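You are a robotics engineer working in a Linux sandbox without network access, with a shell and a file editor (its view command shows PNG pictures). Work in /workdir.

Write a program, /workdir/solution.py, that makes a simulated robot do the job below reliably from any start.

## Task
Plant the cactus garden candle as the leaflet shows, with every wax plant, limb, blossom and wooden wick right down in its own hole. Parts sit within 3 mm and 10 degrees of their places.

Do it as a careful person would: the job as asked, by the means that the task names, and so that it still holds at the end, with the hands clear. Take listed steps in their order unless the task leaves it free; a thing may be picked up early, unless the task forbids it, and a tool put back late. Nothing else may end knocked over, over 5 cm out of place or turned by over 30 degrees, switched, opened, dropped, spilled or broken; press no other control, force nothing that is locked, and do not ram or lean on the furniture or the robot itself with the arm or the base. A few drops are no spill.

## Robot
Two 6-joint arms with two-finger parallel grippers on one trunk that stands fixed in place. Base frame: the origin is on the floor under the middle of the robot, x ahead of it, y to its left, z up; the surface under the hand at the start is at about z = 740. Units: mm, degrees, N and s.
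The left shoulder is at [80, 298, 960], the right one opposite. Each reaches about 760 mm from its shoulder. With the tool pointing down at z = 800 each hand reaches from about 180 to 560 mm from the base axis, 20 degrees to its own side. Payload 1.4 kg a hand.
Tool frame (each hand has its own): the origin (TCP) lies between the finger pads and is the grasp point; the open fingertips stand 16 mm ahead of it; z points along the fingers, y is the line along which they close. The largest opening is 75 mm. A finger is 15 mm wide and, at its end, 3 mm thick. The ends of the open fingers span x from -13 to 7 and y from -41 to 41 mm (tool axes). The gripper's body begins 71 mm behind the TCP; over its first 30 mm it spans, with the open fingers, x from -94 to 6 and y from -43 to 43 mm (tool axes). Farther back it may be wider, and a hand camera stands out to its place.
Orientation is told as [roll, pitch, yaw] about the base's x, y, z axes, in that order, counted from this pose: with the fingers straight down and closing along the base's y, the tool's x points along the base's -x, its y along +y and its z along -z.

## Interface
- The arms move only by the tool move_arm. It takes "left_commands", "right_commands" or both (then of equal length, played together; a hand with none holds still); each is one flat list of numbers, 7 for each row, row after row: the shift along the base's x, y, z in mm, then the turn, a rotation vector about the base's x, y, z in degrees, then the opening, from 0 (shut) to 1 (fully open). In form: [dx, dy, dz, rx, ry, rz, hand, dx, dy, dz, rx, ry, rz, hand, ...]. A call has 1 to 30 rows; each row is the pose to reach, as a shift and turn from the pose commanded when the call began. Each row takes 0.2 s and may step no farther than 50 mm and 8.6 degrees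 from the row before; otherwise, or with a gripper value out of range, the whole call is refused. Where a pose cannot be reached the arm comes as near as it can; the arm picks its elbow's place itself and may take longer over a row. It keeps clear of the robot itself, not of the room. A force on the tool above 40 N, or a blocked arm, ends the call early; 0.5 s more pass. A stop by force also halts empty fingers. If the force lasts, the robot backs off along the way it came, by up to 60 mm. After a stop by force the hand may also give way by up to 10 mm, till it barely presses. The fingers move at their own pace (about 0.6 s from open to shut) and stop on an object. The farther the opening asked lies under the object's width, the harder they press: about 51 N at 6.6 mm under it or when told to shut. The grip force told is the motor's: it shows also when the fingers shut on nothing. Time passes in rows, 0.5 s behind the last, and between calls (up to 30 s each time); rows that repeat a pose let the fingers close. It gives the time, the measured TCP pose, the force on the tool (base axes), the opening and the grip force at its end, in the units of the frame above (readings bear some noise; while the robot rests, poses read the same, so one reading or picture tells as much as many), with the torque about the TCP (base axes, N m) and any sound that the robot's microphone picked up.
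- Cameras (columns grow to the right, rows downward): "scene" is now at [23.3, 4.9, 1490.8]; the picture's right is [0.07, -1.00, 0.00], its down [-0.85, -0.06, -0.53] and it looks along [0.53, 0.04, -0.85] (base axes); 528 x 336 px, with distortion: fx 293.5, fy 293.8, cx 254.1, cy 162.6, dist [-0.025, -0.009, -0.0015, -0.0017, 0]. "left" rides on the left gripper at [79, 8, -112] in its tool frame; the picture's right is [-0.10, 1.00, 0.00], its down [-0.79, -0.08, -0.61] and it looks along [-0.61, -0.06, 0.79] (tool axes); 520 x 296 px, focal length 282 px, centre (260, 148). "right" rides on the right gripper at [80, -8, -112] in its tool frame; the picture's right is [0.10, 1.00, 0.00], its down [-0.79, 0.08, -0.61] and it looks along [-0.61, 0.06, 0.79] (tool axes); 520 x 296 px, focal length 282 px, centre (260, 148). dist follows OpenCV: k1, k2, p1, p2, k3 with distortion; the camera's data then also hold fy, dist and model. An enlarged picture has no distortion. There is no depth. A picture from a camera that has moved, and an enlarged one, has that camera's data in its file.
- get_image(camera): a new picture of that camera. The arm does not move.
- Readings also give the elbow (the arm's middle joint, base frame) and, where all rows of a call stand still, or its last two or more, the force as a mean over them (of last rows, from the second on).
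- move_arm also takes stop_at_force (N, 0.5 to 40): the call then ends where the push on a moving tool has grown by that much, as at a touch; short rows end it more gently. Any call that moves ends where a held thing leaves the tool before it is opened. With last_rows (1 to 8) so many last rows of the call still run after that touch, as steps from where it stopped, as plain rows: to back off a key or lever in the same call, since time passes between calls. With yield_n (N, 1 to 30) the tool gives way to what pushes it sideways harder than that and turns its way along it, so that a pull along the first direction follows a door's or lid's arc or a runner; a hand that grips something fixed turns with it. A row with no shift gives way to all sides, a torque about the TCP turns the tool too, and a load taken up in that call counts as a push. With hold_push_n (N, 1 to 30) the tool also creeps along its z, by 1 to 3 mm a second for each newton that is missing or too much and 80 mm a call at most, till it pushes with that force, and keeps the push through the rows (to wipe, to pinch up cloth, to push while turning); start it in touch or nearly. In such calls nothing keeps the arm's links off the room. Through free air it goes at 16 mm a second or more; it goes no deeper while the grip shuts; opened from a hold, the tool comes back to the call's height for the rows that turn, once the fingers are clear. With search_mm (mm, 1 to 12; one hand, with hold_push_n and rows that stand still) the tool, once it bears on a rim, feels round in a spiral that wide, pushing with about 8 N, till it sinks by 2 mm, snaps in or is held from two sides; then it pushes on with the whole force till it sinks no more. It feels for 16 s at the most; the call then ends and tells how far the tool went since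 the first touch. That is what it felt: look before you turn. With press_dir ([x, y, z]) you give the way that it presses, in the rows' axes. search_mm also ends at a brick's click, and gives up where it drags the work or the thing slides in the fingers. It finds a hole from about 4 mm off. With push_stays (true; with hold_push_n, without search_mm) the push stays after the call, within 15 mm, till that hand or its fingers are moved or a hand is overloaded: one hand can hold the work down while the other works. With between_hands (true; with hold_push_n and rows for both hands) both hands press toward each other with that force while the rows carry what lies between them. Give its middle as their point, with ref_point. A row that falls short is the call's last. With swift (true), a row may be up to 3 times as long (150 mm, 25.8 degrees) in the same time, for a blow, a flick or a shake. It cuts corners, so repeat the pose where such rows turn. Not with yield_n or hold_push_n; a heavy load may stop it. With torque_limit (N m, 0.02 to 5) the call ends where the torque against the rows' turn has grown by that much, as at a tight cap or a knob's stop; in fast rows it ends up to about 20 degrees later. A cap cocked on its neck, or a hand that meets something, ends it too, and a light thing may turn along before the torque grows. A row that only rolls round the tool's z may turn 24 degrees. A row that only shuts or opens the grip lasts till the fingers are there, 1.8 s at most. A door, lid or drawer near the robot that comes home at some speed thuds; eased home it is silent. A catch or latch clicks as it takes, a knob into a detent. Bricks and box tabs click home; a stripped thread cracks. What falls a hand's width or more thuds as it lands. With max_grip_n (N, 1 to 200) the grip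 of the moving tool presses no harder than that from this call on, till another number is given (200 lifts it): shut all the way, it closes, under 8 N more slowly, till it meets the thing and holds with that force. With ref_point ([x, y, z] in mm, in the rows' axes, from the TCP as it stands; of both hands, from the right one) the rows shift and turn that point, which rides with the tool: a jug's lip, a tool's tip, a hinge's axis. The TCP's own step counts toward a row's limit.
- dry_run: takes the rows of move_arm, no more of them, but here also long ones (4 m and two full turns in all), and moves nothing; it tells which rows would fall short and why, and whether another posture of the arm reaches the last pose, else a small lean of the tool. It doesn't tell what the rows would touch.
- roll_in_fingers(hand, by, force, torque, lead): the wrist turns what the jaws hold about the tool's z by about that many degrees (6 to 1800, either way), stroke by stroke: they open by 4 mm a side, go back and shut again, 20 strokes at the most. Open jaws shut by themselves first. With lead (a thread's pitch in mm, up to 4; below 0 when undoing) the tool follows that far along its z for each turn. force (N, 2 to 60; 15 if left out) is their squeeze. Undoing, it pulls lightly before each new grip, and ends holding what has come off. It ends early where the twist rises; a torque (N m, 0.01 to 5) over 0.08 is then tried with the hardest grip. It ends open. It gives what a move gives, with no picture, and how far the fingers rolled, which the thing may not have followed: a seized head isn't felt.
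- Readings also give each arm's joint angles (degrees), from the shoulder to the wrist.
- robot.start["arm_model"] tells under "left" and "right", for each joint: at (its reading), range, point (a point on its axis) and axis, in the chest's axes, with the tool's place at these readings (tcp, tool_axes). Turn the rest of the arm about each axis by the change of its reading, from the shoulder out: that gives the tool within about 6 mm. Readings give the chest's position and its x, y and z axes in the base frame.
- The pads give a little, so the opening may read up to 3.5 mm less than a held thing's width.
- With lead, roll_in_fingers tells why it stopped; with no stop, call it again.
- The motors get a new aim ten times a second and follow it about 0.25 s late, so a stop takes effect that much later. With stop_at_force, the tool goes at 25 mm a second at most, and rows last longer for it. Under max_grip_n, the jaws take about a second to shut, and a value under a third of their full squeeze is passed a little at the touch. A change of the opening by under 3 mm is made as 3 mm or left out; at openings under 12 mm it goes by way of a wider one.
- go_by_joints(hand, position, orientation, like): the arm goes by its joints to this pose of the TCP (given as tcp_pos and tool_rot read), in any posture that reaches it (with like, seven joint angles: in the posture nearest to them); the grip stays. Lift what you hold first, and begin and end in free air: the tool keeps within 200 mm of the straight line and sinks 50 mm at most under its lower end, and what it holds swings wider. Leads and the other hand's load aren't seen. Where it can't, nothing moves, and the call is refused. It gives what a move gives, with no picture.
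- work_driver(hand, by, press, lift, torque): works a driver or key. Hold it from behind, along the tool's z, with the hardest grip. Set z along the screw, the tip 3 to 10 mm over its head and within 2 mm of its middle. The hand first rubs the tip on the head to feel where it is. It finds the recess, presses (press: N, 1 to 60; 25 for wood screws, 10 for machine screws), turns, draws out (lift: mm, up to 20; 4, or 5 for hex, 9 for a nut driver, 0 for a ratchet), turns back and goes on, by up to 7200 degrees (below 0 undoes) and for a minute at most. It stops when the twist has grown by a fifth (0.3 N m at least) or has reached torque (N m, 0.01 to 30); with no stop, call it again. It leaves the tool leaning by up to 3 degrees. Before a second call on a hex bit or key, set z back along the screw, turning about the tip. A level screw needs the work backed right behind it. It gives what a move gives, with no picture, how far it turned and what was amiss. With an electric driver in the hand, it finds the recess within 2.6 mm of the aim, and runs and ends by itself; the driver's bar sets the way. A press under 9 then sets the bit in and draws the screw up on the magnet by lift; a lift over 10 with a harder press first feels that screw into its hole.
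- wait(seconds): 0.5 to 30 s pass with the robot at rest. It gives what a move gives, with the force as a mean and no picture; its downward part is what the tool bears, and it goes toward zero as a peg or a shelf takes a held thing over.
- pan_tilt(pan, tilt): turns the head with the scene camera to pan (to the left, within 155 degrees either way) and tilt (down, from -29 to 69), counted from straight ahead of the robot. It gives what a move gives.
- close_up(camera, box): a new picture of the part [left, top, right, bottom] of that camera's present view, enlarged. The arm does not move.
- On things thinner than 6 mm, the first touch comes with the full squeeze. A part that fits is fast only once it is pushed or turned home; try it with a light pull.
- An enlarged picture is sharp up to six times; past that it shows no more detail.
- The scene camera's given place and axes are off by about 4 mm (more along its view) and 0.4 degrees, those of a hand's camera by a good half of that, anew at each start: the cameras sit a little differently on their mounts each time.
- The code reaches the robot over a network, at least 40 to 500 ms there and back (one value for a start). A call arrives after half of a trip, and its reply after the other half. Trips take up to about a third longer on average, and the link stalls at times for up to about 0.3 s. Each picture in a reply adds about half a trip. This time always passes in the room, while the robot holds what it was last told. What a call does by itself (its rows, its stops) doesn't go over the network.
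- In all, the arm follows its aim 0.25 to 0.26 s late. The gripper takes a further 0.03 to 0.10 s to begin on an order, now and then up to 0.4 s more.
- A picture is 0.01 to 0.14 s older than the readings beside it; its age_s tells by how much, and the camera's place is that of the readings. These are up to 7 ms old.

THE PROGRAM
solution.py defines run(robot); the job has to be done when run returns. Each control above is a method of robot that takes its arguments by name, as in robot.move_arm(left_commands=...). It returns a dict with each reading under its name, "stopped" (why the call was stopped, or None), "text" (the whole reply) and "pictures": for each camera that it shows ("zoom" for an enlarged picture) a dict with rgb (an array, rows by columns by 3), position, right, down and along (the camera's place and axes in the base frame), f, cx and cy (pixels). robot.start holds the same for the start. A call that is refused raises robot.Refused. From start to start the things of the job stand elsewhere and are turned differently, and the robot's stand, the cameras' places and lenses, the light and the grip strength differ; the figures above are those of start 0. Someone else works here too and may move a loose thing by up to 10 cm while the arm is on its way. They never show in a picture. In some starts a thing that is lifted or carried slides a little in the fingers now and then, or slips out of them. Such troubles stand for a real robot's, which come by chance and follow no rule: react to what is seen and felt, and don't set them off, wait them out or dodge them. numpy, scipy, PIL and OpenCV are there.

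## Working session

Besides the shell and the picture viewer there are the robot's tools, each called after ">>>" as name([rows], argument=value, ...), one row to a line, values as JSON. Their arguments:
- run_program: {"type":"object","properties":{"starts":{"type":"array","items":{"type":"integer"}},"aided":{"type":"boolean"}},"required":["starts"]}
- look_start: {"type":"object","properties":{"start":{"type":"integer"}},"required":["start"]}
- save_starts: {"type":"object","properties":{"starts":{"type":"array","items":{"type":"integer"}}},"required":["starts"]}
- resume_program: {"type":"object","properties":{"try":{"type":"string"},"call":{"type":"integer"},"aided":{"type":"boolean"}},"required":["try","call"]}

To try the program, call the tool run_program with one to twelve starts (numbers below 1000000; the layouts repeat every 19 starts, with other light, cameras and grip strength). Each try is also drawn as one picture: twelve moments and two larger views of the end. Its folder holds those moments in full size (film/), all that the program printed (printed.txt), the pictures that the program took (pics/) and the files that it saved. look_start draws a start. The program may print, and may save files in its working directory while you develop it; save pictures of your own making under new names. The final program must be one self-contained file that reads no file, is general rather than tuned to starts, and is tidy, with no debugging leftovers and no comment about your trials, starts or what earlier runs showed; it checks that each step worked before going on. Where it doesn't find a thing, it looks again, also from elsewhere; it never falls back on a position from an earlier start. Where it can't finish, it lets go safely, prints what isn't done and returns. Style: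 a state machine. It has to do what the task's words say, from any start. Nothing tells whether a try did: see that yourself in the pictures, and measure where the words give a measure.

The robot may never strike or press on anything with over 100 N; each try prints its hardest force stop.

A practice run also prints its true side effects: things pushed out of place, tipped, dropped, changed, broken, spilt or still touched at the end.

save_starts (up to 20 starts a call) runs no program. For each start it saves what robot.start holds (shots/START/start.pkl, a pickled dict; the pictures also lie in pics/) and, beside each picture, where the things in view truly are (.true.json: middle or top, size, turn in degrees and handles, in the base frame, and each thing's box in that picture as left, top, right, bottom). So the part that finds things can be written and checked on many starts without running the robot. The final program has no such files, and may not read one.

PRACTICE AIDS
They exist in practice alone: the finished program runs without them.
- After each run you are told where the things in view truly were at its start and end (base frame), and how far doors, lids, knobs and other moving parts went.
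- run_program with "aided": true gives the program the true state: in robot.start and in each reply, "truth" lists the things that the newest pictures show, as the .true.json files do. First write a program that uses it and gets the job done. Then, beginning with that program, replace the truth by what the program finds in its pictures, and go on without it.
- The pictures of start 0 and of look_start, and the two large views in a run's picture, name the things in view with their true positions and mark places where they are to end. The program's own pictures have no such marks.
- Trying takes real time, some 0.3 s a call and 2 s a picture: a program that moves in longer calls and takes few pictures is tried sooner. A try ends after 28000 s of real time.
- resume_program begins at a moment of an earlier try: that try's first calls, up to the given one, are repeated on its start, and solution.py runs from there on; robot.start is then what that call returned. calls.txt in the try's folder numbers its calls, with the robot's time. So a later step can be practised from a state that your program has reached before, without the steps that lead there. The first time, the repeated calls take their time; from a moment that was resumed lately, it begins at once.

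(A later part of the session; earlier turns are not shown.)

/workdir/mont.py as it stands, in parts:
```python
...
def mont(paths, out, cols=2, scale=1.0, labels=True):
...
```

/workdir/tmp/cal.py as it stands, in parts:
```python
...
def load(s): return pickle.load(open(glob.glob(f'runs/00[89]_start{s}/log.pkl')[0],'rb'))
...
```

```bash
cd /workdir && cat src/00_head.py src/10_kin.py src/20_board.py src/25_shapes.py
```

```text
import cv2
import numpy as np
from scipy import ndimage
from scipy.spatial import ConvexHull, cKDTree
from scipy.spatial.distance import cdist
from scipy.spatial.transform import Rotation


# ---------------------------------------------------------------- geometry
def rotation(v):
    return cv2.Rodrigues(np.asarray(v, float))[0]


def rotvec(R):
    return Rotation.from_matrix(R).as_rotvec()


def axis_turn(axis, degrees):
    """Rotation matrices about axis 0, 1 or 2, one for each of the angles."""
    a = np.radians(np.asarray(degrees, float))
    R = np.zeros(a.shape + (3, 3))
    i, j = (axis + 1) % 3, (axis + 2) % 3
    R[..., axis, axis] = 1
    R[..., i, i] = R[..., j, j] = np.cos(a)
    R[..., j, i] = np.sin(a)
    R[..., i, j] = -np.sin(a)
    return R


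def frame(R=np.eye(3), p=(0, 0, 0)):
    R, p = np.asarray(R, float), np.asarray(p, float)
    T = np.zeros(np.broadcast_shapes(R.shape[:-2], p.shape[:-1]) + (4, 4))
    T[..., :3, :3], T[..., :3, 3], T[..., 3, 3] = R, p, 1
    return T


def inverse(T):
    Rt = np.swapaxes(T[..., :3, :3], -1, -2)
    return frame(Rt, -(Rt @ T[..., :3, 3:])[..., 0])


def apply(T, X):
    X = np.asarray(X, float)
    if X.ndim == 1:
        return T[..., :3, :3] @ X + T[..., :3, 3]
    return X @ np.swapaxes(T[..., :3, :3], -1, -2) + T[..., None, :3, 3]


def shifted(T, d):
    T = T.copy()
    T[..., :3, 3] += d
    return T


def twist(x):
    """Frames of small shifts x[..., :3] in mm and turns x[..., 3:] in degrees."""
    if x.ndim == 1:
        return frame(rotation(np.radians(x[3:])), x[:3])
    return frame(Rotation.from_rotvec(x[:, 3:], degrees=True).as_matrix(), x[:, :3])


def unit(v):
    return v / np.linalg.norm(v, axis=-1, keepdims=True)


def apart(A, B):
    """Distance in mm and angle in degrees between two frames."""
    return (np.linalg.norm(A[:3, 3] - B[:3, 3]),
            np.degrees(np.linalg.norm(rotvec(A[:3, :3].T @ B[:3, :3]))))


def blend(A, B, t):
    R = rotation(t * rotvec(B[:3, :3] @ A[:3, :3].T)) @ A[:3, :3]
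    return frame(R, A[:3, 3] + t * (B[:3, 3] - A[:3, 3]))


def tool_turn(heading, lean, roll=0.0):
    """Tool axes with the fingers leaning from straight down toward a heading."""
    return axis_turn(2, heading) @ axis_turn(1, -np.asarray(lean, float)) @ DOWN @ axis_turn(2, roll)


# -------------------------------------------------------------- kinematics
DOWN = np.diag([-1.0, 1.0, -1.0])
SIDE = {"left": 1, "right": -1}
OTHER = {"left": "right", "right": "left"}
UPPER_ARM, FOREARM, FOREARM_BEND, WRIST_LINK = 264.0, 252.24, 13.76, 74.0
WRIST_TO_TCP = np.array([44.03, 0.0, 166.3])
FLANGE = np.array([[0.0, 0, 1], [0, 1, 0], [-1, 0, 0]])
LOW = np.array([-120.0, -88, 17, -88, -88, -118])
HIGH = np.array([120.0, 118, 175, 88, 88, 118])


def forward(hand, q, links=False):
    """Tool frames for joints (heading, shoulder, elbow, wrist pitch, yaw, roll)."""
    q = np.asarray(q, float)
    Rz = axis_turn(2, q[..., 0])
    fore = q[..., 1] + q[..., 2] - 90
    Rw = Rz @ axis_turn(1, fore + q[..., 3])
    shoulder = np.array([60.0, 300.0 * SIDE[hand], 960.0]) + 20 * Rz[..., 0]
    elbow = shoulder + UPPER_ARM * (Rz @ axis_turn(1, q[..., 1]))[..., 2]
    wrist = elbow + FOREARM * (Rz @ axis_turn(1, fore - FOREARM_BEND))[..., 0]
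    centre = wrist + WRIST_LINK * Rw[..., 0]
    R = Rw @ axis_turn(2, q[..., 4]) @ axis_turn(0, q[..., 5]) @ FLANGE
    T = frame(R, centre + R @ WRIST_TO_TCP)
    return (T, (shoulder, elbow, wrist, centre, Rw[..., 2])) if links else T


def backward(hand, T):
    """Joints for tool frames, and the degrees that they keep from their ends."""
    R = T[..., :3, :3]
    c = T[..., :3, 3] - R @ WRIST_TO_TCP - np.array([60.0, 300.0 * SIDE[hand], 960.0])
    heading = np.degrees(np.arctan2(c[..., 1], c[..., 0]))
    M = axis_turn(2, -heading) @ R @ FLANGE.T
    yaw = np.degrees(np.arcsin(np.clip(M[..., 1, 0], -1, 1)))
    pitch = np.arctan2(-M[..., 2, 0], M[..., 0, 0])
    roll = np.degrees(np.arctan2(-M[..., 1, 2], M[..., 1, 1]))
    r = np.hypot(c[..., 0], c[..., 1]) - 20 - WRIST_LINK * np.cos(pitch)
    z = c[..., 2] + WRIST_LINK * np.sin(pitch)
    cos = (r * r + z * z - UPPER_ARM ** 2 - FOREARM ** 2) / (2 * UPPER_ARM * FOREARM)
    bend = np.arccos(np.clip(cos, -1, 1))
    shoulder = np.degrees(np.arctan2(r, z) - np.arctan2(FOREARM * np.sin(bend), UPPER_ARM + FOREARM * np.cos(bend)))
    elbow = np.degrees(bend) + FOREARM_BEND
    q = np.stack([heading, shoulder, elbow, np.degrees(pitch) - shoulder - elbow + 90, yaw, roll], -1)
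    return q, np.minimum(q - LOW, HIGH - q).min(-1) - 100 * np.maximum(cos - 1, 0)


def read_pose(reply, hand):
    R = Rotation.from_euler("xyz", reply[hand + "_tool_rot"], degrees=True).as_matrix()
    return frame(R @ DOWN, reply[hand + "_tcp_pos"])


# --------------------------------------------------------------- the board
# Places are told in the board's frame: x and y from the middle of the trough,
# x toward the leaflet, and z from the floor.
TABLE, BOARD, STAND_TOP, WAX, RIM = 740.0, 749.0, 763.0, 783.0, 785.0
CHAMFER = 0.8
ROUND, WIDE_SLOT, THIN_SLOT = (5.6, 5.6), (5.0, 12.0), (2.6, 12.6)
TROUGH_HOLES = {
    "large barrel": (26, 98, ROUND), "trunk": (30, 5, WIDE_SLOT), "large pad": (30, -94, WIDE_SLOT),
    "left wick": (2, 55, THIN_SLOT), "right wick": (2, -48, THIN_SLOT),
    "purple rosette": (-34, 112, ROUND), "green rosette": (-34, 68, ROUND), "small barrel": (-32, 20, ROUND),
    "red rosette": (-34, -28, ROUND), "blue rosette": (-34, -71, ROUND), "white rosette": (-34, -114, ROUND)}
STANDS = np.array([(x, side * y, STAND_TOP) for x in (40, -55, -150) for y in (200, 275, 350) for side in (1, -1)])
SLOTTED_STANDS = {(40, 275), (40, -200), (-55, 200), (-55, 275), (-150, -275), (-150, -350)}
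ROUND_STANDS = np.array([stand for stand in STANDS if tuple(stand[:2]) not in SLOTTED_STANDS])
MARKS = np.vstack([[(x, y, WAX) for x, y, _ in TROUGH_HOLES.values()], ROUND_STANDS])
MARK_SIZES = np.array([size for _, _, size in TROUGH_HOLES.values()] + [ROUND] * len(ROUND_STANDS))


# --------------------------------------------------------------- the parts
# A part's frame has its origin on the top of its peg and z along its axis.
class Solid:
    """A convex body. Each corner may tell how far the true outline strays from it."""

    def __init__(self, points):
        points = np.asarray(points, float)
        hull = ConvexHull(points[:, :3])
        self.corners = points[hull.vertices, :3]
        self.stray = points[hull.vertices, 3] if points.shape[1] > 3 else np.zeros(len(hull.vertices))
        self.planes = np.unique(hull.equations.round(4), axis=0)


def ring(z, rx, stray=0.2, ry=None, x=0.0):
    a = np.arange(20) * np.pi / 10
    return np.c_[x + rx * np.cos(a), (ry or rx) * np.sin(a), np.full(20, z), np.full(20, stray)]


def turned(*profile, x=0.0):
    """A round body from rows of height, radius and, if it is ragged, stray."""
    return Solid(np.vstack([ring(*row, x=x) for row in profile]))


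def block(xs, ys, zs):
    return Solid([(x, y, z, 0.15) for x in xs for y in ys for z in zs])


def flat_peg(width, thickness):
    return Solid([(sx * (width / 2 - cut), sy * (thickness / 2 - cut), z, 0.15)
                  for sx in (-1, 1) for sy in (-1, 1) for z, cut in ((1, 0), (-8, 0), (-9, 1))])


def branch(x, z):
    across = np.vstack([ring(end, 7.3, 0.4) for end in (0, x)])[:, [2, 1, 0, 3]] + [0, 0, z - 17, 0]
    return [Solid(across), turned((z - 23, 6, 0.6), (z - 18, 8.3, 0.4), (z, 8.3, 0.3), x=x)]


def rosette(*head):
    return [PEG, turned((0, 10.5), (1.5, 13), (3.5, 13)), turned(*head)]


PEG = turned((1, 3, 0.12), (-8, 3, 0.12), (-9, 2, 0.12))
SOLIDS = {
    "large barrel": [PEG, turned((0, 16.5, 0.5), (4, 21, 0.4), (10, 23.6, 0.4), (17, 24, 0.4), (26, 21, 0.4),
                                 (33, 14.5, 0.4), (38, 5, 0.4))],
    "small barrel": [PEG, turned((0, 12.5, 0.5), (3, 16, 0.4), (8, 17.8, 0.4), (13, 18, 0.4), (20, 15, 0.4),
                                 (25, 10, 0.4), (28, 4.5, 0.4))],
    "trunk": [flat_peg(12, 5), turned((0, 12.7, 0.4), (76, 12.7, 0.4), (82, 10.8, 0.4), (87, 6.5, 0.4)),
              *branch(-32, 41), *branch(32, 53)],
    "large pad": [flat_peg(12, 5), Solid(np.vstack(
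        [ring(z, rx, 0.25, ry) for z, rx, ry in ((0, 10, 5), (8, 16.5, 6.3), (18, 21.5, 7), (33, 24, 7))]
        + [ring(z, 7, x=x) for z in (43, 53) for x in (-16, 16)]))],
    "small pad": [flat_peg(8, 4), Solid(np.vstack(
        [ring(z, rx, 0.25, ry, x) for z, rx, ry, x in ((0, 6, 3.6, 0), (7, 9.3, 4.6, 2), (16, 11.9, 5, 5.1),
                                                      (26, 10, 4.4, 7.6), (32, 4, 2.5, 9.5))]))],
    "wick": [block((-6, 6), (-1, 1), (-11, 23))],
    "arm": [PEG, turned((0, 8.3, 0.3), (21, 8.3, 0.3), (27, 6.8, 0.3), (31, 3.8, 0.3))],
    "blossom": [PEG, turned((0, 7), (1.3, 9.3), (2.5, 9.3)), turned((3.5, 10.8, 1), (6, 11, 1), (11, 6.5, 1), (14, 2, 1))],
    "leafy rosette": rosette((4.5, 14, 1), (7, 15.3, 1), (12, 12, 1), (17.5, 4, 1)),
    "plump rosette": rosette((3, 14, 1), (6, 15.3, 1), (12, 11, 1), (18, 4, 1)),
    "rose": rosette((5, 13, 1), (10, 15, 1), (15, 12, 1), (18, 5, 1)),
}
```

```bash
cd /workdir && cat src/30_view.py src/50_robot.py
```

```text
# ----------------------------------------------------------------- pictures
def given_pose(picture):
    u, _, vt = np.linalg.svd(np.array([picture["right"], picture["down"], picture["along"]]).T)
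    return frame(u @ vt, picture["position"])


class View:
    """A picture with the place of its camera."""

    def __init__(self, picture, pose):
        self.rgb, self.f = np.asarray(picture["rgb"]), picture["f"]
        self.centre = np.array([picture["cx"], picture["cy"]], float)
        self.size = np.array(self.rgb.shape[1::-1])
        self.given, self.pose = given_pose(picture), pose

    @property
    def eye(self):
        return self.pose[:3, 3]

    def project(self, X, pose=None):
        Y = apply(inverse(self.pose if pose is None else pose), X)
        return self.centre + self.f * Y[..., :2] / np.maximum(Y[..., 2:], 1)

    def rays(self, uv):
        d = (np.asarray(uv, float) - self.centre) / self.f
        return unit(np.concatenate([d, np.ones_like(d[..., :1])], -1)) @ self.pose[:3, :3].T

    def ground(self, uv, z):
        d = self.rays(uv)
        return self.eye + d * (z - self.eye[2]) / d[..., 2:]

    def scale(self, X):
        """Pixels to the millimetre at these places."""
        return self.f / np.maximum((X - self.eye) @ self.pose[:3, 2], 1)

    def shows(self, X, border=0):
        uv = self.project(X)
        return ((uv > border) & (uv < self.size - border)).all(-1) & (self.scale(X) < self.f / 30)


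def dark_spots(rgb, size):
    """Column, row and area of the dark spots up to that size on even ground."""
    grey = cv2.GaussianBlur(rgb[..., :2].mean(2).astype(np.float32), (0, 0), 0.6)
    ground = cv2.morphologyEx(grey, cv2.MORPH_CLOSE, np.ones((size, size)))
    dark = 1 - grey / (ground + 1)
    labels, _ = ndimage.label((dark > 0.22) & (ground > 50))
    spots = []
    for label, (rows, cols) in enumerate(ndimage.find_objects(labels), 1):
        window = np.s_[max(rows.start - 3, 0):rows.stop + 3, max(cols.start - 3, 0):cols.stop + 3]
        spot = (labels[window] == label).astype(np.uint8)
        extent = (rows.stop - rows.start, cols.stop - cols.start)
        if spot.shape != (extent[0] + 6, extent[1] + 6) or max(extent) > 2.5 * size or spot.sum() < 4:
            continue
        near = cv2.dilate(spot, np.ones((3, 3))) > 0
        ring = grey[window][(cv2.dilate(spot, np.ones((5, 5))) > 0) & ~near]
        peak = dark[window][near].max()
        if peak > 0.3 and ring.min() > 0.72 * np.median(ring):
            weight = np.clip(dark[window] / peak - 0.3, 0, 0.4) * near / 0.4
            row, col = ndimage.center_of_mass(weight)
            spots.append((cols.start - 2.5 + col, rows.start - 2.5 + row, weight.sum()))
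    return np.array(spots).reshape(-1, 3)


def dark_mouths(view, holes, sizes):
    """Middles and areas in pixels of the dark parts of chamfered holes, and the sine of the view's slope."""
    sight = unit(holes - view.eye)
    sine = np.maximum(-sight[:, 2], 0.05)
    away = unit(sight * [1, 1, 0])
    hidden = CHAMFER * np.maximum(np.sqrt(1 - sine ** 2) / sine - 1, 0)
    share = np.maximum(1 - hidden * (np.abs(away[:, :2]) / sizes).max(1), 0.01)
    area = sizes.prod(1) * np.where(sizes[:, 0] == sizes[:, 1], np.pi / 4, 1) * share * sine
    slant = sight @ view.pose[:3, 2]
    return holes + away * hidden[:, None] / 2 - [0, 0, CHAMFER], area * view.scale(holes) ** 2 / np.maximum(slant, 0.3), sine


def find_trough(points):
    """The board's frame from dark spots that were laid out at the height of the wax."""
    spots, holes = points @ [1, 1j, 0], MARKS[:len(TROUGH_HOLES)] @ [1, 1j, 0]
    tree, best = cKDTree(points[:, :2]), (0, None)
    for a, b in ((5, 10), (0, 2), (6, 9)):
        factors = (spots[:, None] - spots) / (holes[a] - holes[b])
        for i, j in np.argwhere(np.abs(np.abs(factors) - 1) < 0.05):
            laid = (np.append(holes, 0) - holes[a]) * factors[i, j] + spots[i]
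            misses = tree.query(np.c_[laid.real, laid.imag][:-1])[0]
            score = np.maximum(1 - (misses / 4) ** 2, 0).sum()
            if score > best[0]:
                best = score, frame(axis_turn(2, np.angle(factors[i, j], deg=True)), [laid[-1].real, laid[-1].imag, 0])
    return best[1] if best[0] > 7 else None


class Calibration:
    """Learns a camera's errors from the holes of the trough and the stands.

    model(reading, x) gives the camera's frames for rows x of errors. These have
    a lasting part of about `spread`, and a part of about `play` that differs
    from picture to picture.
    """

    def __init__(self, model, spread, play):
        self.model, self.spread, self.play = model, np.array(spread, float), np.array(play, float)
        self.prior = np.zeros(len(spread))
        self.errors, self.doubt = self.prior.copy(), np.diag(self.spread ** 2)
        self.sightings = []

    def linearise(self, reading, view, X):
        steps = np.vstack([np.zeros(len(self.errors)), 0.01 * np.eye(len(self.errors))])
        uv = view.project(X, self.model(reading, self.errors + steps))
        return uv[0], np.moveaxis(uv[1:] - uv[0], 0, -1) / 0.01

    def match(self, reading, view, free):
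        """Pairs the free holes with dark spots, by the largest set of pairs that agree."""
        X, areas, sine = dark_mouths(view, MARKS, MARK_SIZES)
        seen = free & view.shows(X, -25) & (sine > 0.22) & (areas > 3)
        if not seen.any():
            return X[:0], X[:0, :2]
        X, areas = X[seen], areas[seen]
        spots = dark_spots(view.rgb, int(np.clip(9 * view.scale(X).max(), 11, 61)) | 1)
        uv, J = self.linearise(reading, view, X)
        fits = (spots[:, 2] > 0.5 * areas[:, None]) & (spots[:, 2] < 1.5 * areas[:, None] + 12)
        noise = (0.4 + 0.5 * np.sqrt(self.doubt[0, 0])) ** 2 * np.eye(2)

        def misfits(x, doubt):
            S = np.linalg.inv(J @ doubt @ J.transpose(0, 2, 1) + noise)
            miss = spots[:, :2] - (uv + J @ x)[:, None]
            return miss, S, np.where(fits, np.einsum("nmi,nij,nmj->nm", miss, S, miss), np.inf)

        def grow(i, j):
            x, doubt, pairs, cost = 0 * self.errors, self.doubt + np.diag(self.play ** 2), {}, 0
            while True:
                miss, S, misfit = misfits(x, doubt)
                if pairs:
                    misfit[list(pairs)] = misfit[:, list(pairs.values())] = np.inf
                    i, j = np.unravel_index(misfit.argmin(), misfit.shape)
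                if misfit[i, j] > 14:
                    return len(pairs) - cost / 20, pairs
                gain = doubt @ J[i].T @ S[i]
                x, doubt, cost = x + gain @ miss[i, j], doubt - gain @ J[i] @ doubt, cost + misfit[i, j]
                pairs[i] = j

        first = misfits(0 * self.errors, self.doubt + np.diag(self.play ** 2))[2]
        seeds = sorted(map(tuple, np.argwhere(first < 14)), key=lambda pair: first[pair])
        best, tried = (0, {}), set()
        for seed in seeds[:40]:
            if seed not in tried:
                grown = grow(*seed)
                tried |= set(grown[1].items())
                best = max(best, grown, key=lambda found: found[0])
        return X[list(best[1])], spots[list(best[1].values()), :2]

    def weigh(self, reading, view, X, seen):
        """Slopes and misses of one picture, and the weights that allow for its play."""
        uv, J = self.linearise(reading, view, X)
        J, miss = J.reshape(-1, len(self.errors)), (seen - uv).ravel()
        noise = np.repeat(0.15 ** 2 + (0.08 * view.scale(X)) ** 2, 2)
        play = J * self.play ** 2 @ J.T
        left = noise * np.linalg.solve(play + J @ self.doubt @ J.T + np.diag(noise), miss)
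        return J, miss, np.linalg.inv(play + np.diag(noise + left ** 2))

    def learn(self, reading, view, free):
        """Takes in a picture; gives the errors at that picture and the number of holes found."""
        X, seen = self.match(reading, view, free)
        if len(X) < (2 if len(self.sightings) > 4 else 7):
            return self.errors, 0
        if len(X) > 3:
            self.sightings = self.sightings[:12] + self.sightings[12:][-24:] + [(reading, view, X, seen)]
            for _ in range(4 if len(self.sightings) < 8 else 1):
                H, g = np.diag(self.spread ** -2.0), (self.prior - self.errors) / self.spread ** 2
                for J, miss, W in [self.weigh(*sighting) for sighting in self.sightings]:
                    H, g = H + J.T @ W @ J, g + J.T @ W @ miss
                self.doubt = np.linalg.inv(H)
                self.errors = self.errors + self.doubt @ g
        J, miss, W = self.weigh(reading, view, X, seen)
        return self.errors + self.play ** 2 * (J.T @ W @ miss), len(X)


# ---------------------------------------------------------------- the robot
FRICTION = np.array([0.15, 0.4, 0.3, 0.25, 0.25, 0.2])
FULL_OPENING = 75.0


class Link:
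    """The line to the robot. It keeps the latest readings and the board's place."""

    def __init__(self, robot):
        self.robot, self.readings = robot, dict(robot.start)
        self.base = np.eye(4)
        self.free = np.ones(len(MARKS), bool)

    def call(self, name, **arguments):
        reply = getattr(self.robot, name)(**arguments)
        self.readings.update(reply)
        return reply

    def enlarge(self, camera, wide, middle, zoom):
        half = wide.size / 2 / np.clip(zoom, 1, 6)
        middle = np.clip(middle, half, wide.size - half)
        box = [float(v) for v in (*(middle - half), *(middle + half))]
        picture = self.call("close_up", camera=camera, box=box)["pictures"]["zoom"]
        return View(picture, wide.pose @ inverse(wide.given) @ given_pose(picture))


class Head:
    """The scene camera."""

    def __init__(self, link):
        self.link = link
        self.calibration = Calibration(self.cameras, [8, 8, 6, 0.8, 0.8, 0.8], [0.2, 0.2, 0.2, 0.01, 0.01, 0.01])
        self.wide = None

    def cameras(self, given, errors):
        T = self.link.base @ given
        return frame(twist(errors)[..., :3, :3] @ T[:3, :3], T[:3, 3] + errors[..., :3])

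    def turn(self, pan, tilt):
        self.link.call("pan_tilt", pan=pan, tilt=tilt)
        picture = self.link.call("get_image", camera="scene")["pictures"]["scene"]
        self.wide = View(picture, given_pose(picture))

    def look(self, X, zoom, learn=False):
        self.wide.pose = self.cameras(self.wide.given, self.calibration.errors)
        view = self.link.enlarge("scene", self.wide, self.wide.project(X), zoom)
        if learn:
            self.calibration.learn(view.given, view, self.link.free)
            view.pose = self.cameras(view.given, self.calibration.errors)
        return view


class Hand:
    """An arm with its gripper and camera. Frames are true ones, joints are as read."""

    def __init__(self, link, name):
        self.link, self.name = link, name
        self.aim = self.joints()
        self.opening = FULL_OPENING
        self.lag, self.side, self.play = np.zeros(6), np.ones(6), np.zeros(18)
        self.mount = inverse(read_pose(link.readings, name)) @ given_pose(link.readings["pictures"][name])
        self.root = frame(p=[60, 300 * SIDE[name], 960])
        self.calibration = Calibration(self.cameras,
                                       [2, 2, 2, 2.5, 2.5, 3, 8, 8, 4, 0.7, 1.2, 1, 2, 2, 2, 0.3, 0.3, 0.3],
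                                       [0.1, 0.05, 0.06, 0.08, 0.1, 0.08] + [0] * 12)

    def read(self, what):
        return self.link.readings[f"{self.name}_{what}"]

    def joints(self):
        return backward(self.name, read_pose(self.link.readings, self.name))[0]

    def base(self, errors):
        return self.link.base @ self.root @ twist(errors[..., 6:12]) @ inverse(self.root)

    def tools(self, q, errors=None):
        errors = self.calibration.errors if errors is None else errors
        return self.base(errors) @ forward(self.name, q + errors[..., :6])

    def cameras(self, q, errors):
        return self.tools(q, errors) @ self.mount @ twist(errors[..., 12:])

    def tool(self):
        return self.tools(self.joints(), self.calibration.errors + self.play)

    def solve(self, T):
        """Joints for true tool frames, and the degrees that they keep from their ends."""
        errors = self.calibration.errors
        q, margin = backward(self.name, inverse(self.base(errors)) @ T)
        q = q - errors[:6]
        return q, np.minimum(margin, np.minimum(q - LOW, HIGH - q).min(-1))

    def send(self, path, **options):
        """Plays rows of joints; gives the reason of a stop, if any."""
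        self.play = np.zeros(18)
        for start in range(0, len(path), 30):
            origin, rows = forward(self.name, self.aim), []
            for T in forward(self.name, np.array(path[start:start + 30])):
                turn = np.degrees(rotvec(T[:3, :3] @ origin[:3, :3].T))
                rows += [*(T[:3, 3] - origin[:3, 3]), *turn, self.opening / FULL_OPENING]
            reply = self.link.call("move_arm", **{self.name + "_commands": [float(v) for v in rows]}, **options)
            self.aim = path[start:start + 30][-1]
            if reply["stopped"]:
                self.aim, self.lag = self.joints(), np.zeros(6)
                return reply["stopped"]
        return None

    def rows(self, path, step=44.0):
        """Divides a path of joints into rows that the robot accepts."""
        rows = [self.aim]
        for goal in path:
            count = 1
            while True:
                piece = np.linspace(rows[-1], goal, count + 1)
                frames = forward(self.name, piece)
                if all(d < step and a < 8 for d, a in map(apart, frames, frames[1:])):
                    break
                count += 1 + count // 6
            rows += list(piece[1:])
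        return rows[1:]

    def travel(self, path):
        rows = self.rows(path)
        self.lag = np.zeros(6)
        return self.send(rows + [rows[-1]])

    def line(self, A, B, step):
        count = int(max(apart(A, B)[0] / step, apart(A, B)[1] / 4)) + 1
        return list(self.solve(np.array([blend(A, B, (k + 1) / count) for k in range(count)]))[0])

    def creep(self, T, way, fresh=False):
        """Comes to T slowly along `way`, with each joint turning one known way, so that its friction repeats."""
        goal = self.solve(T)[0]
        back = self.solve(shifted(T, -5 * way))[0] - goal
        if fresh:
            self.side = np.sign(np.where(np.abs(back) > 0.12, back, self.joints() - goal + 1e-9))
            self.lag = -self.side * FRICTION
        path = [goal + self.lag + share * (back + 3 * self.side * FRICTION)
                for share in (1, 1, 0.7, 0.5, 0.35, 0.25, 0.17, 0.1, 0.05, 0)]
        stopped = self.send(self.rows(path))
        self.lag += 0.85 * (goal - self.joints())
        return stopped

    def grip(self, opening, force=None):
        self.opening = float(np.clip(opening, 0, FULL_OPENING))
        play = self.play
        self.send([self.aim], **({"max_grip_n": force} if force else {}))
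        self.play = play

    def look(self):
        """A wide picture. The holes that it shows correct the places of the camera and the tool."""
        picture = self.link.call("get_image", camera=self.name)["pictures"][self.name]
        q = self.joints()
        view = View(picture, self.cameras(q, self.calibration.errors))
        errors, view.marks = self.calibration.learn(q, view, self.link.free)
        self.play, view.pose = errors - self.calibration.errors, self.cameras(q, errors)
        return view

    def zoom(self, wide, X, radius):
        return self.link.enlarge(self.name, wide, wide.project(X), wide.size[1] / 2 / (radius * wide.scale(X)))
```

```bash
cd /workdir && cat src/dev2.py tmp/lib.py show.py mont.py tmp/t1.py; ls tmp runs
```

```text
import pickle, os, time
np.set_printoptions(precision=2,suppress=True,linewidth=190)
START=int(os.getcwd().split('start')[-1]) if 'start' in os.getcwd() else -1
PARKQ={h:np.array([32*SIDE[h],-40,130,85,0,0.]) for h in SIDE}
LOG=[]
def keep(tag,v,**k): LOG.append(dict(tag=tag,v=dict(v.__dict__) if v is not None else None,**k)); return v
def save(): pickle.dump(LOG,open('log.pkl','wb'))
def tool(p,az=0,lean=0,roll=0): return frame(tool_turn(az,lean,roll),p)
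UP=np.array([0,0,1.])
def heading(h,X):
    d=np.asarray(X)-h.base(h.calibration.errors)[:3,:3]@h.root[:3,3]-h.base(h.calibration.errors)[:3,3]; return np.degrees(np.arctan2(d[1],d[0]))
def setup(robot,names=('left','right')):
    link=Link(robot); H={n:Hand(link,n) for n in SIDE}; head=Head(link)
    for n,h in H.items(): h.travel([PARKQ[n]])
    head.turn(0,52)
    v=head.look(np.array([560,-20,783.]),2.6); link.base=inverse(find_trough(v.ground(dark_spots(v.rgb,11)[:,:2],WAX)))
    for y in (0,-260,260): head.look(np.array([-50,y,770.]),4,True)
    for n in names:
        h=H[n]; s=SIDE[n]
        for x,y,az,lean,roll,d in [(-10,10,0,0,0,300),(-30,120,0,-5,-40,260),(-60,-40,20,20,30,240),(-60,240,10,10,0,260),(-20,40,-20,30,-20,230),(-20,60,0,0,70,230),(-20,0,0,40,0,250),(-20,60,0,5,-70,230)]:
            X=np.array([x,y*s,780.]); R=tool_turn(heading(h,X)+az*s,lean,roll*s)
            w=R@unit(h.mount[:3,2]-0.3*h.mount[:3,1])
            for dd in range(d,d+200,10):
                T=frame(R,X-dd*w-R@h.mount[:3,3]); q,m=h.solve(T)
                if m>4 and T[2,3]>890: break
            else: print('skip'); continue
            h.travel([q]); v=h.look(); print(v.marks,end=' ')
        h.travel([PARKQ[n]]); print(h.calibration.errors)
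    return link,head,H
def truth(link,name):
    return [t for t in link.readings.get('truth',[]) if name in t['name']]
import pickle,time,sys,glob
sys.path.insert(0,'/workdir')
for f in sorted(glob.glob('/workdir/src/[0-9]*.py')): exec(compile(open(f).read(),f,'exec'))
from mont import mont,scatter
np.set_printoptions(precision=2,suppress=True,linewidth=190)
def asview(d):
    v=View.__new__(View); v.__dict__.update(d); return v
def loadlog(run):
    L=pickle.load(open(f'/workdir/runs/{run}/log.pkl','rb'))
    for l in L:
        if isinstance(l,dict) and l.get('v'): l['v']=asview(l['v'])
    return L
def rectify(v,F,xr,yr,s=8,grid=5):
    """picture of the plane z=0 of frame F; x right, y up"""
    xs=np.arange(xr[0],xr[1],1/s); ys=np.arange(yr[1],yr[0],-1/s)
    X=np.stack([*np.meshgrid(xs,ys),np.zeros((len(ys),len(xs)))],-1)
    uv=v.project(apply(F,X.reshape(-1,3))).reshape(len(ys),len(xs),2).astype(np.float32)-0.5
    im=cv2.remap(np.ascontiguousarray(v.rgb[...,::-1]),uv,None,cv2.INTER_CUBIC)
    im=(255*(im/255.)**0.7).astype(np.uint8); o=im.copy()
    for x in range(int(np.ceil(xr[0]/grid))*grid,int(xr[1]),grid):
        c=int((x-xr[0])*s); cv2.line(o,(c,0),(c,len(ys)),(255,0,0),1); cv2.putText(im,str(x),(c+1,10),0,0.35,(0,0,200),1); cv2.putText(o,str(x),(c+1,10),0,0.35,(0,0,200),1)
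    for y in range(int(np.ceil(yr[0]/grid))*grid,int(yr[1]),grid):
        r=int((yr[1]-y)*s); cv2.line(o,(0,r),(len(xs),r),(255,0,0),1); cv2.putText(im,str(y),(0,r-1),0,0.35,(0,0,200),1); cv2.putText(o,str(y),(0,r-1),0,0.35,(0,0,200),1)
    return cv2.addWeighted(im,0.7,o,0.3,0)
import pickle,sys,cv2,numpy as np,re
from mont import mont
run,pat=sys.argv[1],sys.argv[2]; cols=int(sys.argv[3]) if len(sys.argv)>3 else 4; sc=float(sys.argv[4]) if len(sys.argv)>4 else 0.9
L=pickle.load(open(f'runs/{run}/log.pkl','rb')); ims=[]
for i,l in enumerate(L):
    if l.get('v') and re.fullmatch(pat,l['tag']):
        im=np.ascontiguousarray(l['v']['rgb'][::-1,::-1,::-1] if l['v']['rgb'].shape[1]==520 else l['v']['rgb'][...,::-1]); cv2.putText(im,f"{i} {l['tag']}",(3,14),0,0.5,(0,255,255),1); ims.append(im)
mont(ims[:24],'tmp/a.png',cols,sc); print(len(ims))
import sys, cv2, numpy as np
def mont(paths, out, cols=2, scale=1.0, labels=True):
    ims=[cv2.imread(p) if isinstance(p,str) else p for p in paths]
    ims=[cv2.resize(i,None,fx=scale,fy=scale,interpolation=cv2.INTER_CUBIC) for i in ims]
    h=max(i.shape[0] for i in ims); w=max(i.shape[1] for i in ims)
    rows=(len(ims)+cols-1)//cols
    M=np.zeros((rows*h,cols*w,3),np.uint8)
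    for k,i in enumerate(ims):
        r,c=divmod(k,cols)
        M[r*h:r*h+i.shape[0],c*w:c*w+i.shape[1]]=i
        if labels and isinstance(paths[k],str):
            t='/'.join(paths[k].split('/')[-3:]).replace('/pics','').replace('.png','')
            cv2.putText(M,t,(c*w+3,r*h+12),cv2.FONT_HERSHEY_SIMPLEX,0.4,(0,255,255),1)
    cv2.imwrite(out,M)
def scatter(x,y,c=None,size=(300,220),title=''):
    im=np.full((size[1],size[0],3),255,np.uint8); x=np.asarray(x,float); y=np.asarray(y,float)
    n=lambda v,s:(15+(v-v.min())/(np.ptp(v)+1e-9)*(s-30)).astype(int)
    for i,(a,b) in enumerate(zip(n(x,size[0]),size[1]-n(y,size[1]))):
        cv2.circle(im,(int(a),int(b)),2,(0,0,0) if c is None else (0,0,255) if c[i]>0 else (255,0,0),-1)
    cv2.putText(im,'%s x%.1f..%.1f y%.2f..%.2f'%(title,x.min(),x.max(),y.min(),y.max()),(2,11),0,0.38,(0,0,0),1)
    cv2.rectangle(im,(0,0),(size[0]-1,size[1]-1),(150,150,150)); return im
if __name__=='__main__':
    mont(sys.argv[4:],sys.argv[1],int(sys.argv[2]),float(sys.argv[3]))
exec(open('tmp/lib.py').read())
KIND={'large barrel cactus':'large barrel','small barrel cactus':'small barrel','tall cactus trunk':'trunk','large cactus pad':'large pad','small cactus pad':'small pad','wooden wick':'wick','cactus arm':'arm',
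 'purple rosette':'leafy rosette','white rosette':'leafy rosette','green rosette':'plump rosette','blue rosette':'plump rosette','red rosette':'rose','pink blossom':'blossom','yellow blossom':'blossom','orange blossom':'blossom'}
def chroma(rgb): 
    L=np.log(cv2.GaussianBlur(rgb.astype(np.float32),(0,0),1)+4); return np.stack([L[...,0]-L[...,1],L[...,2]-L[...,1],np.exp(L.max(-1))],-1)
ST={}
def add(n,cam,v,X,r):
    uv=v.project(X); m=np.zeros(v.rgb.shape[:2],np.uint8); cv2.circle(m,tuple(int(a) for a in uv),max(int(r*v.scale(X)),1),1,-1)
    if m.sum(): ST.setdefault((n,cam),[]).append(np.median(chroma(v.rgb)[m>0],0))
for s in range(19):
    L=pickle.load(open(glob.glob(f'runs/00[89]_start{s}/log.pkl')[0],'rb')); C0=L[-1]['C']*[1,1,0]
    link=type('L',(),{})(); link.base=frame(p=-C0); head=Head(link)
    for l in [l for l in L if l['tag']=='trough']+[l for l in L if l['tag']=='tile']:
        v=View(l['pic'],head.cameras(given_pose(l['pic']),head.calibration.errors)); head.calibration.learn(v.given,v,np.ones(len(MARKS),bool))
    print(s,head.calibration.errors,len(head.calibration.sightings),end='; ')
    for l in L:
        if 'pic' not in l or l['cam']!='scene': continue
        v=View(l['pic'],head.cameras(given_pose(l['pic']),head.calibration.errors))
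        if isinstance(l['tag'],dict) and l['tag']['name'] in KIND:
            n=l['tag']['name']; add(n,'scene',v,np.array(l['tag']['centre'])-C0+[0,0,8*(n=='wooden wick')],2.5 if n=='wooden wick' else 6)
        if l['tag']=='trough':
            add('wax','scene',v,np.array([0,0,783.]),15); add('board','scene',v,np.array([-90,0,749.]),10); add('rim','scene',v,np.array([-56,0,785.]),1); add('side','scene',v,np.array([-59,0,765.]),3)
        if l['tag']=='tile':
            add('wood','scene',v,np.array([-150,-208,763.]),2);add('woodside','scene',v,np.array([-163,-200,756.]),2); add('table','scene',v,np.array([-245,0,740.]),8)
for run in('014_start17','014_start4'):
    for l in loadlog(run):
        if l['tag']=='side': n=l['t']['name']; add(n,'hand',l['v'],l['X']+[0,0,8*(n=='wooden wick')],2.5 if n=='wooden wick' else 6)
print()
for k in sorted(ST): a=np.array(ST[k]); print(k,len(a),np.percentile(a[:,0],[5,50,95]),np.percentile(a[:,1],[5,50,95]),np.percentile(a[:,2],[5,50,95]).round(),np.percentile(np.degrees(np.arctan2(a[:,1],a[:,0])),[5,50,95]).round())
runs:
002_start1
003_start7
004_start7
005_start7
006_start5
007_start0
007_start1
007_start2
007_start3
008_start0
008_start1
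008_start2
008_start3
008_start4
008_start5
008_start6
008_start7
008_start8
008_start9
009_start10
009_start11
009_start12
009_start13
009_start14
009_start15
009_start16
009_start17
009_start18
010_start9
011_start1
011_start9
012_start1
013_start9
014_start17
014_start4

tmp:
a.png
b.png
ba.py
ba2.py
ba3.py
ba4.py
ba5.py
ba6.py
ba7.py
ba8.py
cal.py
cal2.py
cal3.py
cal4.py
e.py
lib.py
obs.pkl
obs2.pkl
obs3.pkl
obs4.pkl
ps.txt
t1.py
t2.py
t3.py
t_cal.py
```

View /workdir/start0/pics/000_scene.png

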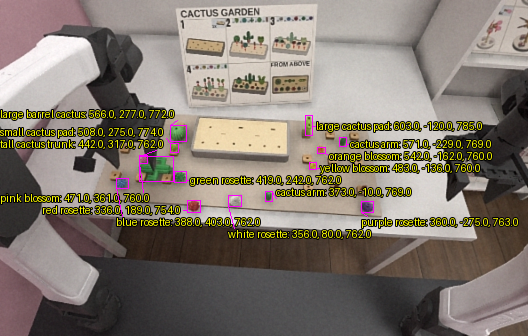

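```bash
cd /workdir && python3 - <<'E'
import pickle,glob,cv2,numpy as np
from mont import mont
ims=[]
for s in [0,1,3,7,12,15]:
    L=pickle.load(open(glob.glob(f'runs/00[89]_start{s}/log.pkl')[0],'rb'))
    print(s,[ (l['tag'] if isinstance(l['tag'],str) else 'part',l.get('cam')) for l in L][:14], L[-1].keys())
    ims.append(np.ascontiguousarray([l for l in L if l['tag']=='wide'][0]['pic']['rgb'][...,::-1]))
mont(ims,'tmp/a.png',3,1.1)
L=pickle.load(open(glob.glob(f'runs/00[89]_start9/log.pkl')[0],'rb'))
for t in L[-1]['truth']: print(t)
E
```

```text
0 [('wide', 'scene'), ('tile', 'scene'), ('tile', 'scene'), ('tile', 'scene'), ('tile', 'scene'), ('tile', 'scene'), ('tile', 'scene'), ('trough', 'scene'), ('part', 'scene'), ('part', 'scene'), ('part', 'scene'), ('part', 'scene'), ('part', 'scene'), ('part', 'scene')] dict_keys(['tag', 'truth', 'C', 'model'])
1 [('wide', 'scene'), ('tile', 'scene'), ('tile', 'scene'), ('tile', 'scene'), ('tile', 'scene'), ('tile', 'scene'), ('tile', 'scene'), ('trough', 'scene'), ('part', 'scene'), ('part', 'scene'), ('part', 'scene'), ('part', 'scene'), ('part', 'scene'), ('part', 'scene')] dict_keys(['tag', 'truth', 'C', 'model'])
3 [('wide', 'scene'), ('tile', 'scene'), ('tile', 'scene'), ('tile', 'scene'), ('tile', 'scene'), ('tile', 'scene'), ('tile', 'scene'), ('trough', 'scene'), ('part', 'scene'), ('part', 'scene'), ('part', 'scene'), ('part', 'scene'), ('part', 'scene'), ('part', 'scene')] dict_keys(['tag', 'truth', 'C', 'model'])
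7 [('wide', 'scene'), ('tile', 'scene'), ('tile', 'scene'), ('tile', 'scene'), ('tile', 'scene'), ('tile', 'scene'), ('tile', 'scene'), ('trough', 'scene'), ('part', 'scene'), ('part', 'scene'), ('part', 'scene'), ('part', 'scene'), ('part', 'scene'), ('part', 'scene')] dict_keys(['tag', 'truth', 'C', 'model'])
12 [('wide', 'scene'), ('tile', 'scene'), ('tile', 'scene'), ('tile', 'scene'), ('tile', 'scene'), ('tile', 'scene'), ('tile', 'scene'), ('trough', 'scene'), ('part', 'scene'), ('part', 'scene'), ('part', 'scene'), ('part', 'scene'), ('part', 'scene'), ('part', 'scene')] dict_keys(['tag', 'truth', 'C', 'model'])
15 [('wide', 'scene'), ('tile', 'scene'), ('tile', 'scene'), ('tile', 'scene'), ('tile', 'scene'), ('tile', 'scene'), ('tile', 'scene'), ('trough', 'scene'), ('part', 'scene'), ('part', 'scene'), ('part', 'scene'), ('part', 'scene'), ('part', 'scene'), ('part', 'scene')] dict_keys(['tag', 'truth', 'C', 'model'])
{'name': 'large barrel cactus', 'centre': [553.0, 180.0, 777.0], 'size': [48.0, 48.0, 47.0], 'yaw': -90.0, 'tilt': 0, 'foot_top_z': [754.0, 801.0]}
{'name': 'tall cactus trunk', 'centre': [471.0, 376.0, 762.0], 'size': [81.0, 26.0, 96.0], 'yaw': -56.0, 'tilt': 90, 'foot_top_z': [749.0, 775.0]}
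{'name': 'small barrel cactus', 'centre': [589.0, 263.0, 767.0], 'size': [36.0, 36.0, 37.0], 'yaw': 167.0, 'tilt': 0, 'foot_top_z': [749.0, 786.0]}
{'name': 'large cactus pad', 'centre': [553.0, -220.0, 785.0], 'size': [48.0, 14.0, 62.0], 'yaw': 0.0, 'tilt': 0, 'foot_top_z': [754.0, 816.0]}
{'name': 'cactus arm', 'centre': [557.0, -250.0, 769.0], 'size': [17.0, 17.0, 40.0], 'yaw': 167.0, 'tilt': 0, 'foot_top_z': [749.0, 789.0]}
{'name': 'cactus arm', 'centre': [338.0, -392.0, 769.0], 'size': [17.0, 17.0, 40.0], 'yaw': -11.0, 'tilt': 0, 'foot_top_z': [749.0, 789.0]}
{'name': 'small cactus pad', 'centre': [458.0, 175.0, 774.0], 'size': [25.0, 10.0, 41.0], 'yaw': -90.0, 'tilt': 0, 'foot_top_z': [754.0, 795.0]}
{'name': 'small cactus pad', 'centre': [458.0, 250.0, 774.0], 'size': [25.0, 10.0, 41.0], 'yaw': -90.0, 'tilt': 0, 'foot_top_z': [754.0, 795.0]}
{'name': 'pink blossom', 'centre': [411.0, 339.0, 760.0], 'size': [22.0, 22.0, 22.0], 'yaw': -137.0, 'tilt': 0, 'foot_top_z': [749.0, 771.0]}
{'name': 'yellow blossom', 'centre': [498.0, -195.0, 760.0], 'size': [22.0, 22.0, 22.0], 'yaw': 97.0, 'tilt': 0, 'foot_top_z': [749.0, 771.0]}
{'name': 'orange blossom', 'centre': [505.0, -289.0, 760.0], 'size': [22.0, 22.0, 22.0], 'yaw': -120.0, 'tilt': 0, 'foot_top_z': [749.0, 771.0]}
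{'name': 'purple rosette', 'centre': [404.0, -264.0, 763.0], 'size': [29.0, 29.0, 27.0], 'yaw': -72.0, 'tilt': 0, 'foot_top_z': [749.0, 776.0]}
{'name': 'green rosette', 'centre': [301.0, 10.0, 762.0], 'size': [29.0, 29.0, 27.0], 'yaw': 122.0, 'tilt': 0, 'foot_top_z': [749.0, 776.0]}
{'name': 'red rosette', 'centre': [315.0, 148.0, 763.0], 'size': [29.0, 29.0, 27.0], 'yaw': -92.0, 'tilt': 0, 'foot_top_z': [749.0, 776.0]}
{'name': 'blue rosette', 'centre': [339.0, 64.0, 762.0], 'size': [29.0, 29.0, 26.0], 'yaw': -47.0, 'tilt': 0, 'foot_top_z': [749.0, 775.0]}
{'name': 'white rosette', 'centre': [401.0, -208.0, 762.0], 'size': [29.0, 29.0, 27.0], 'yaw': -94.0, 'tilt': 0, 'foot_top_z': [749.0, 776.0]}
```

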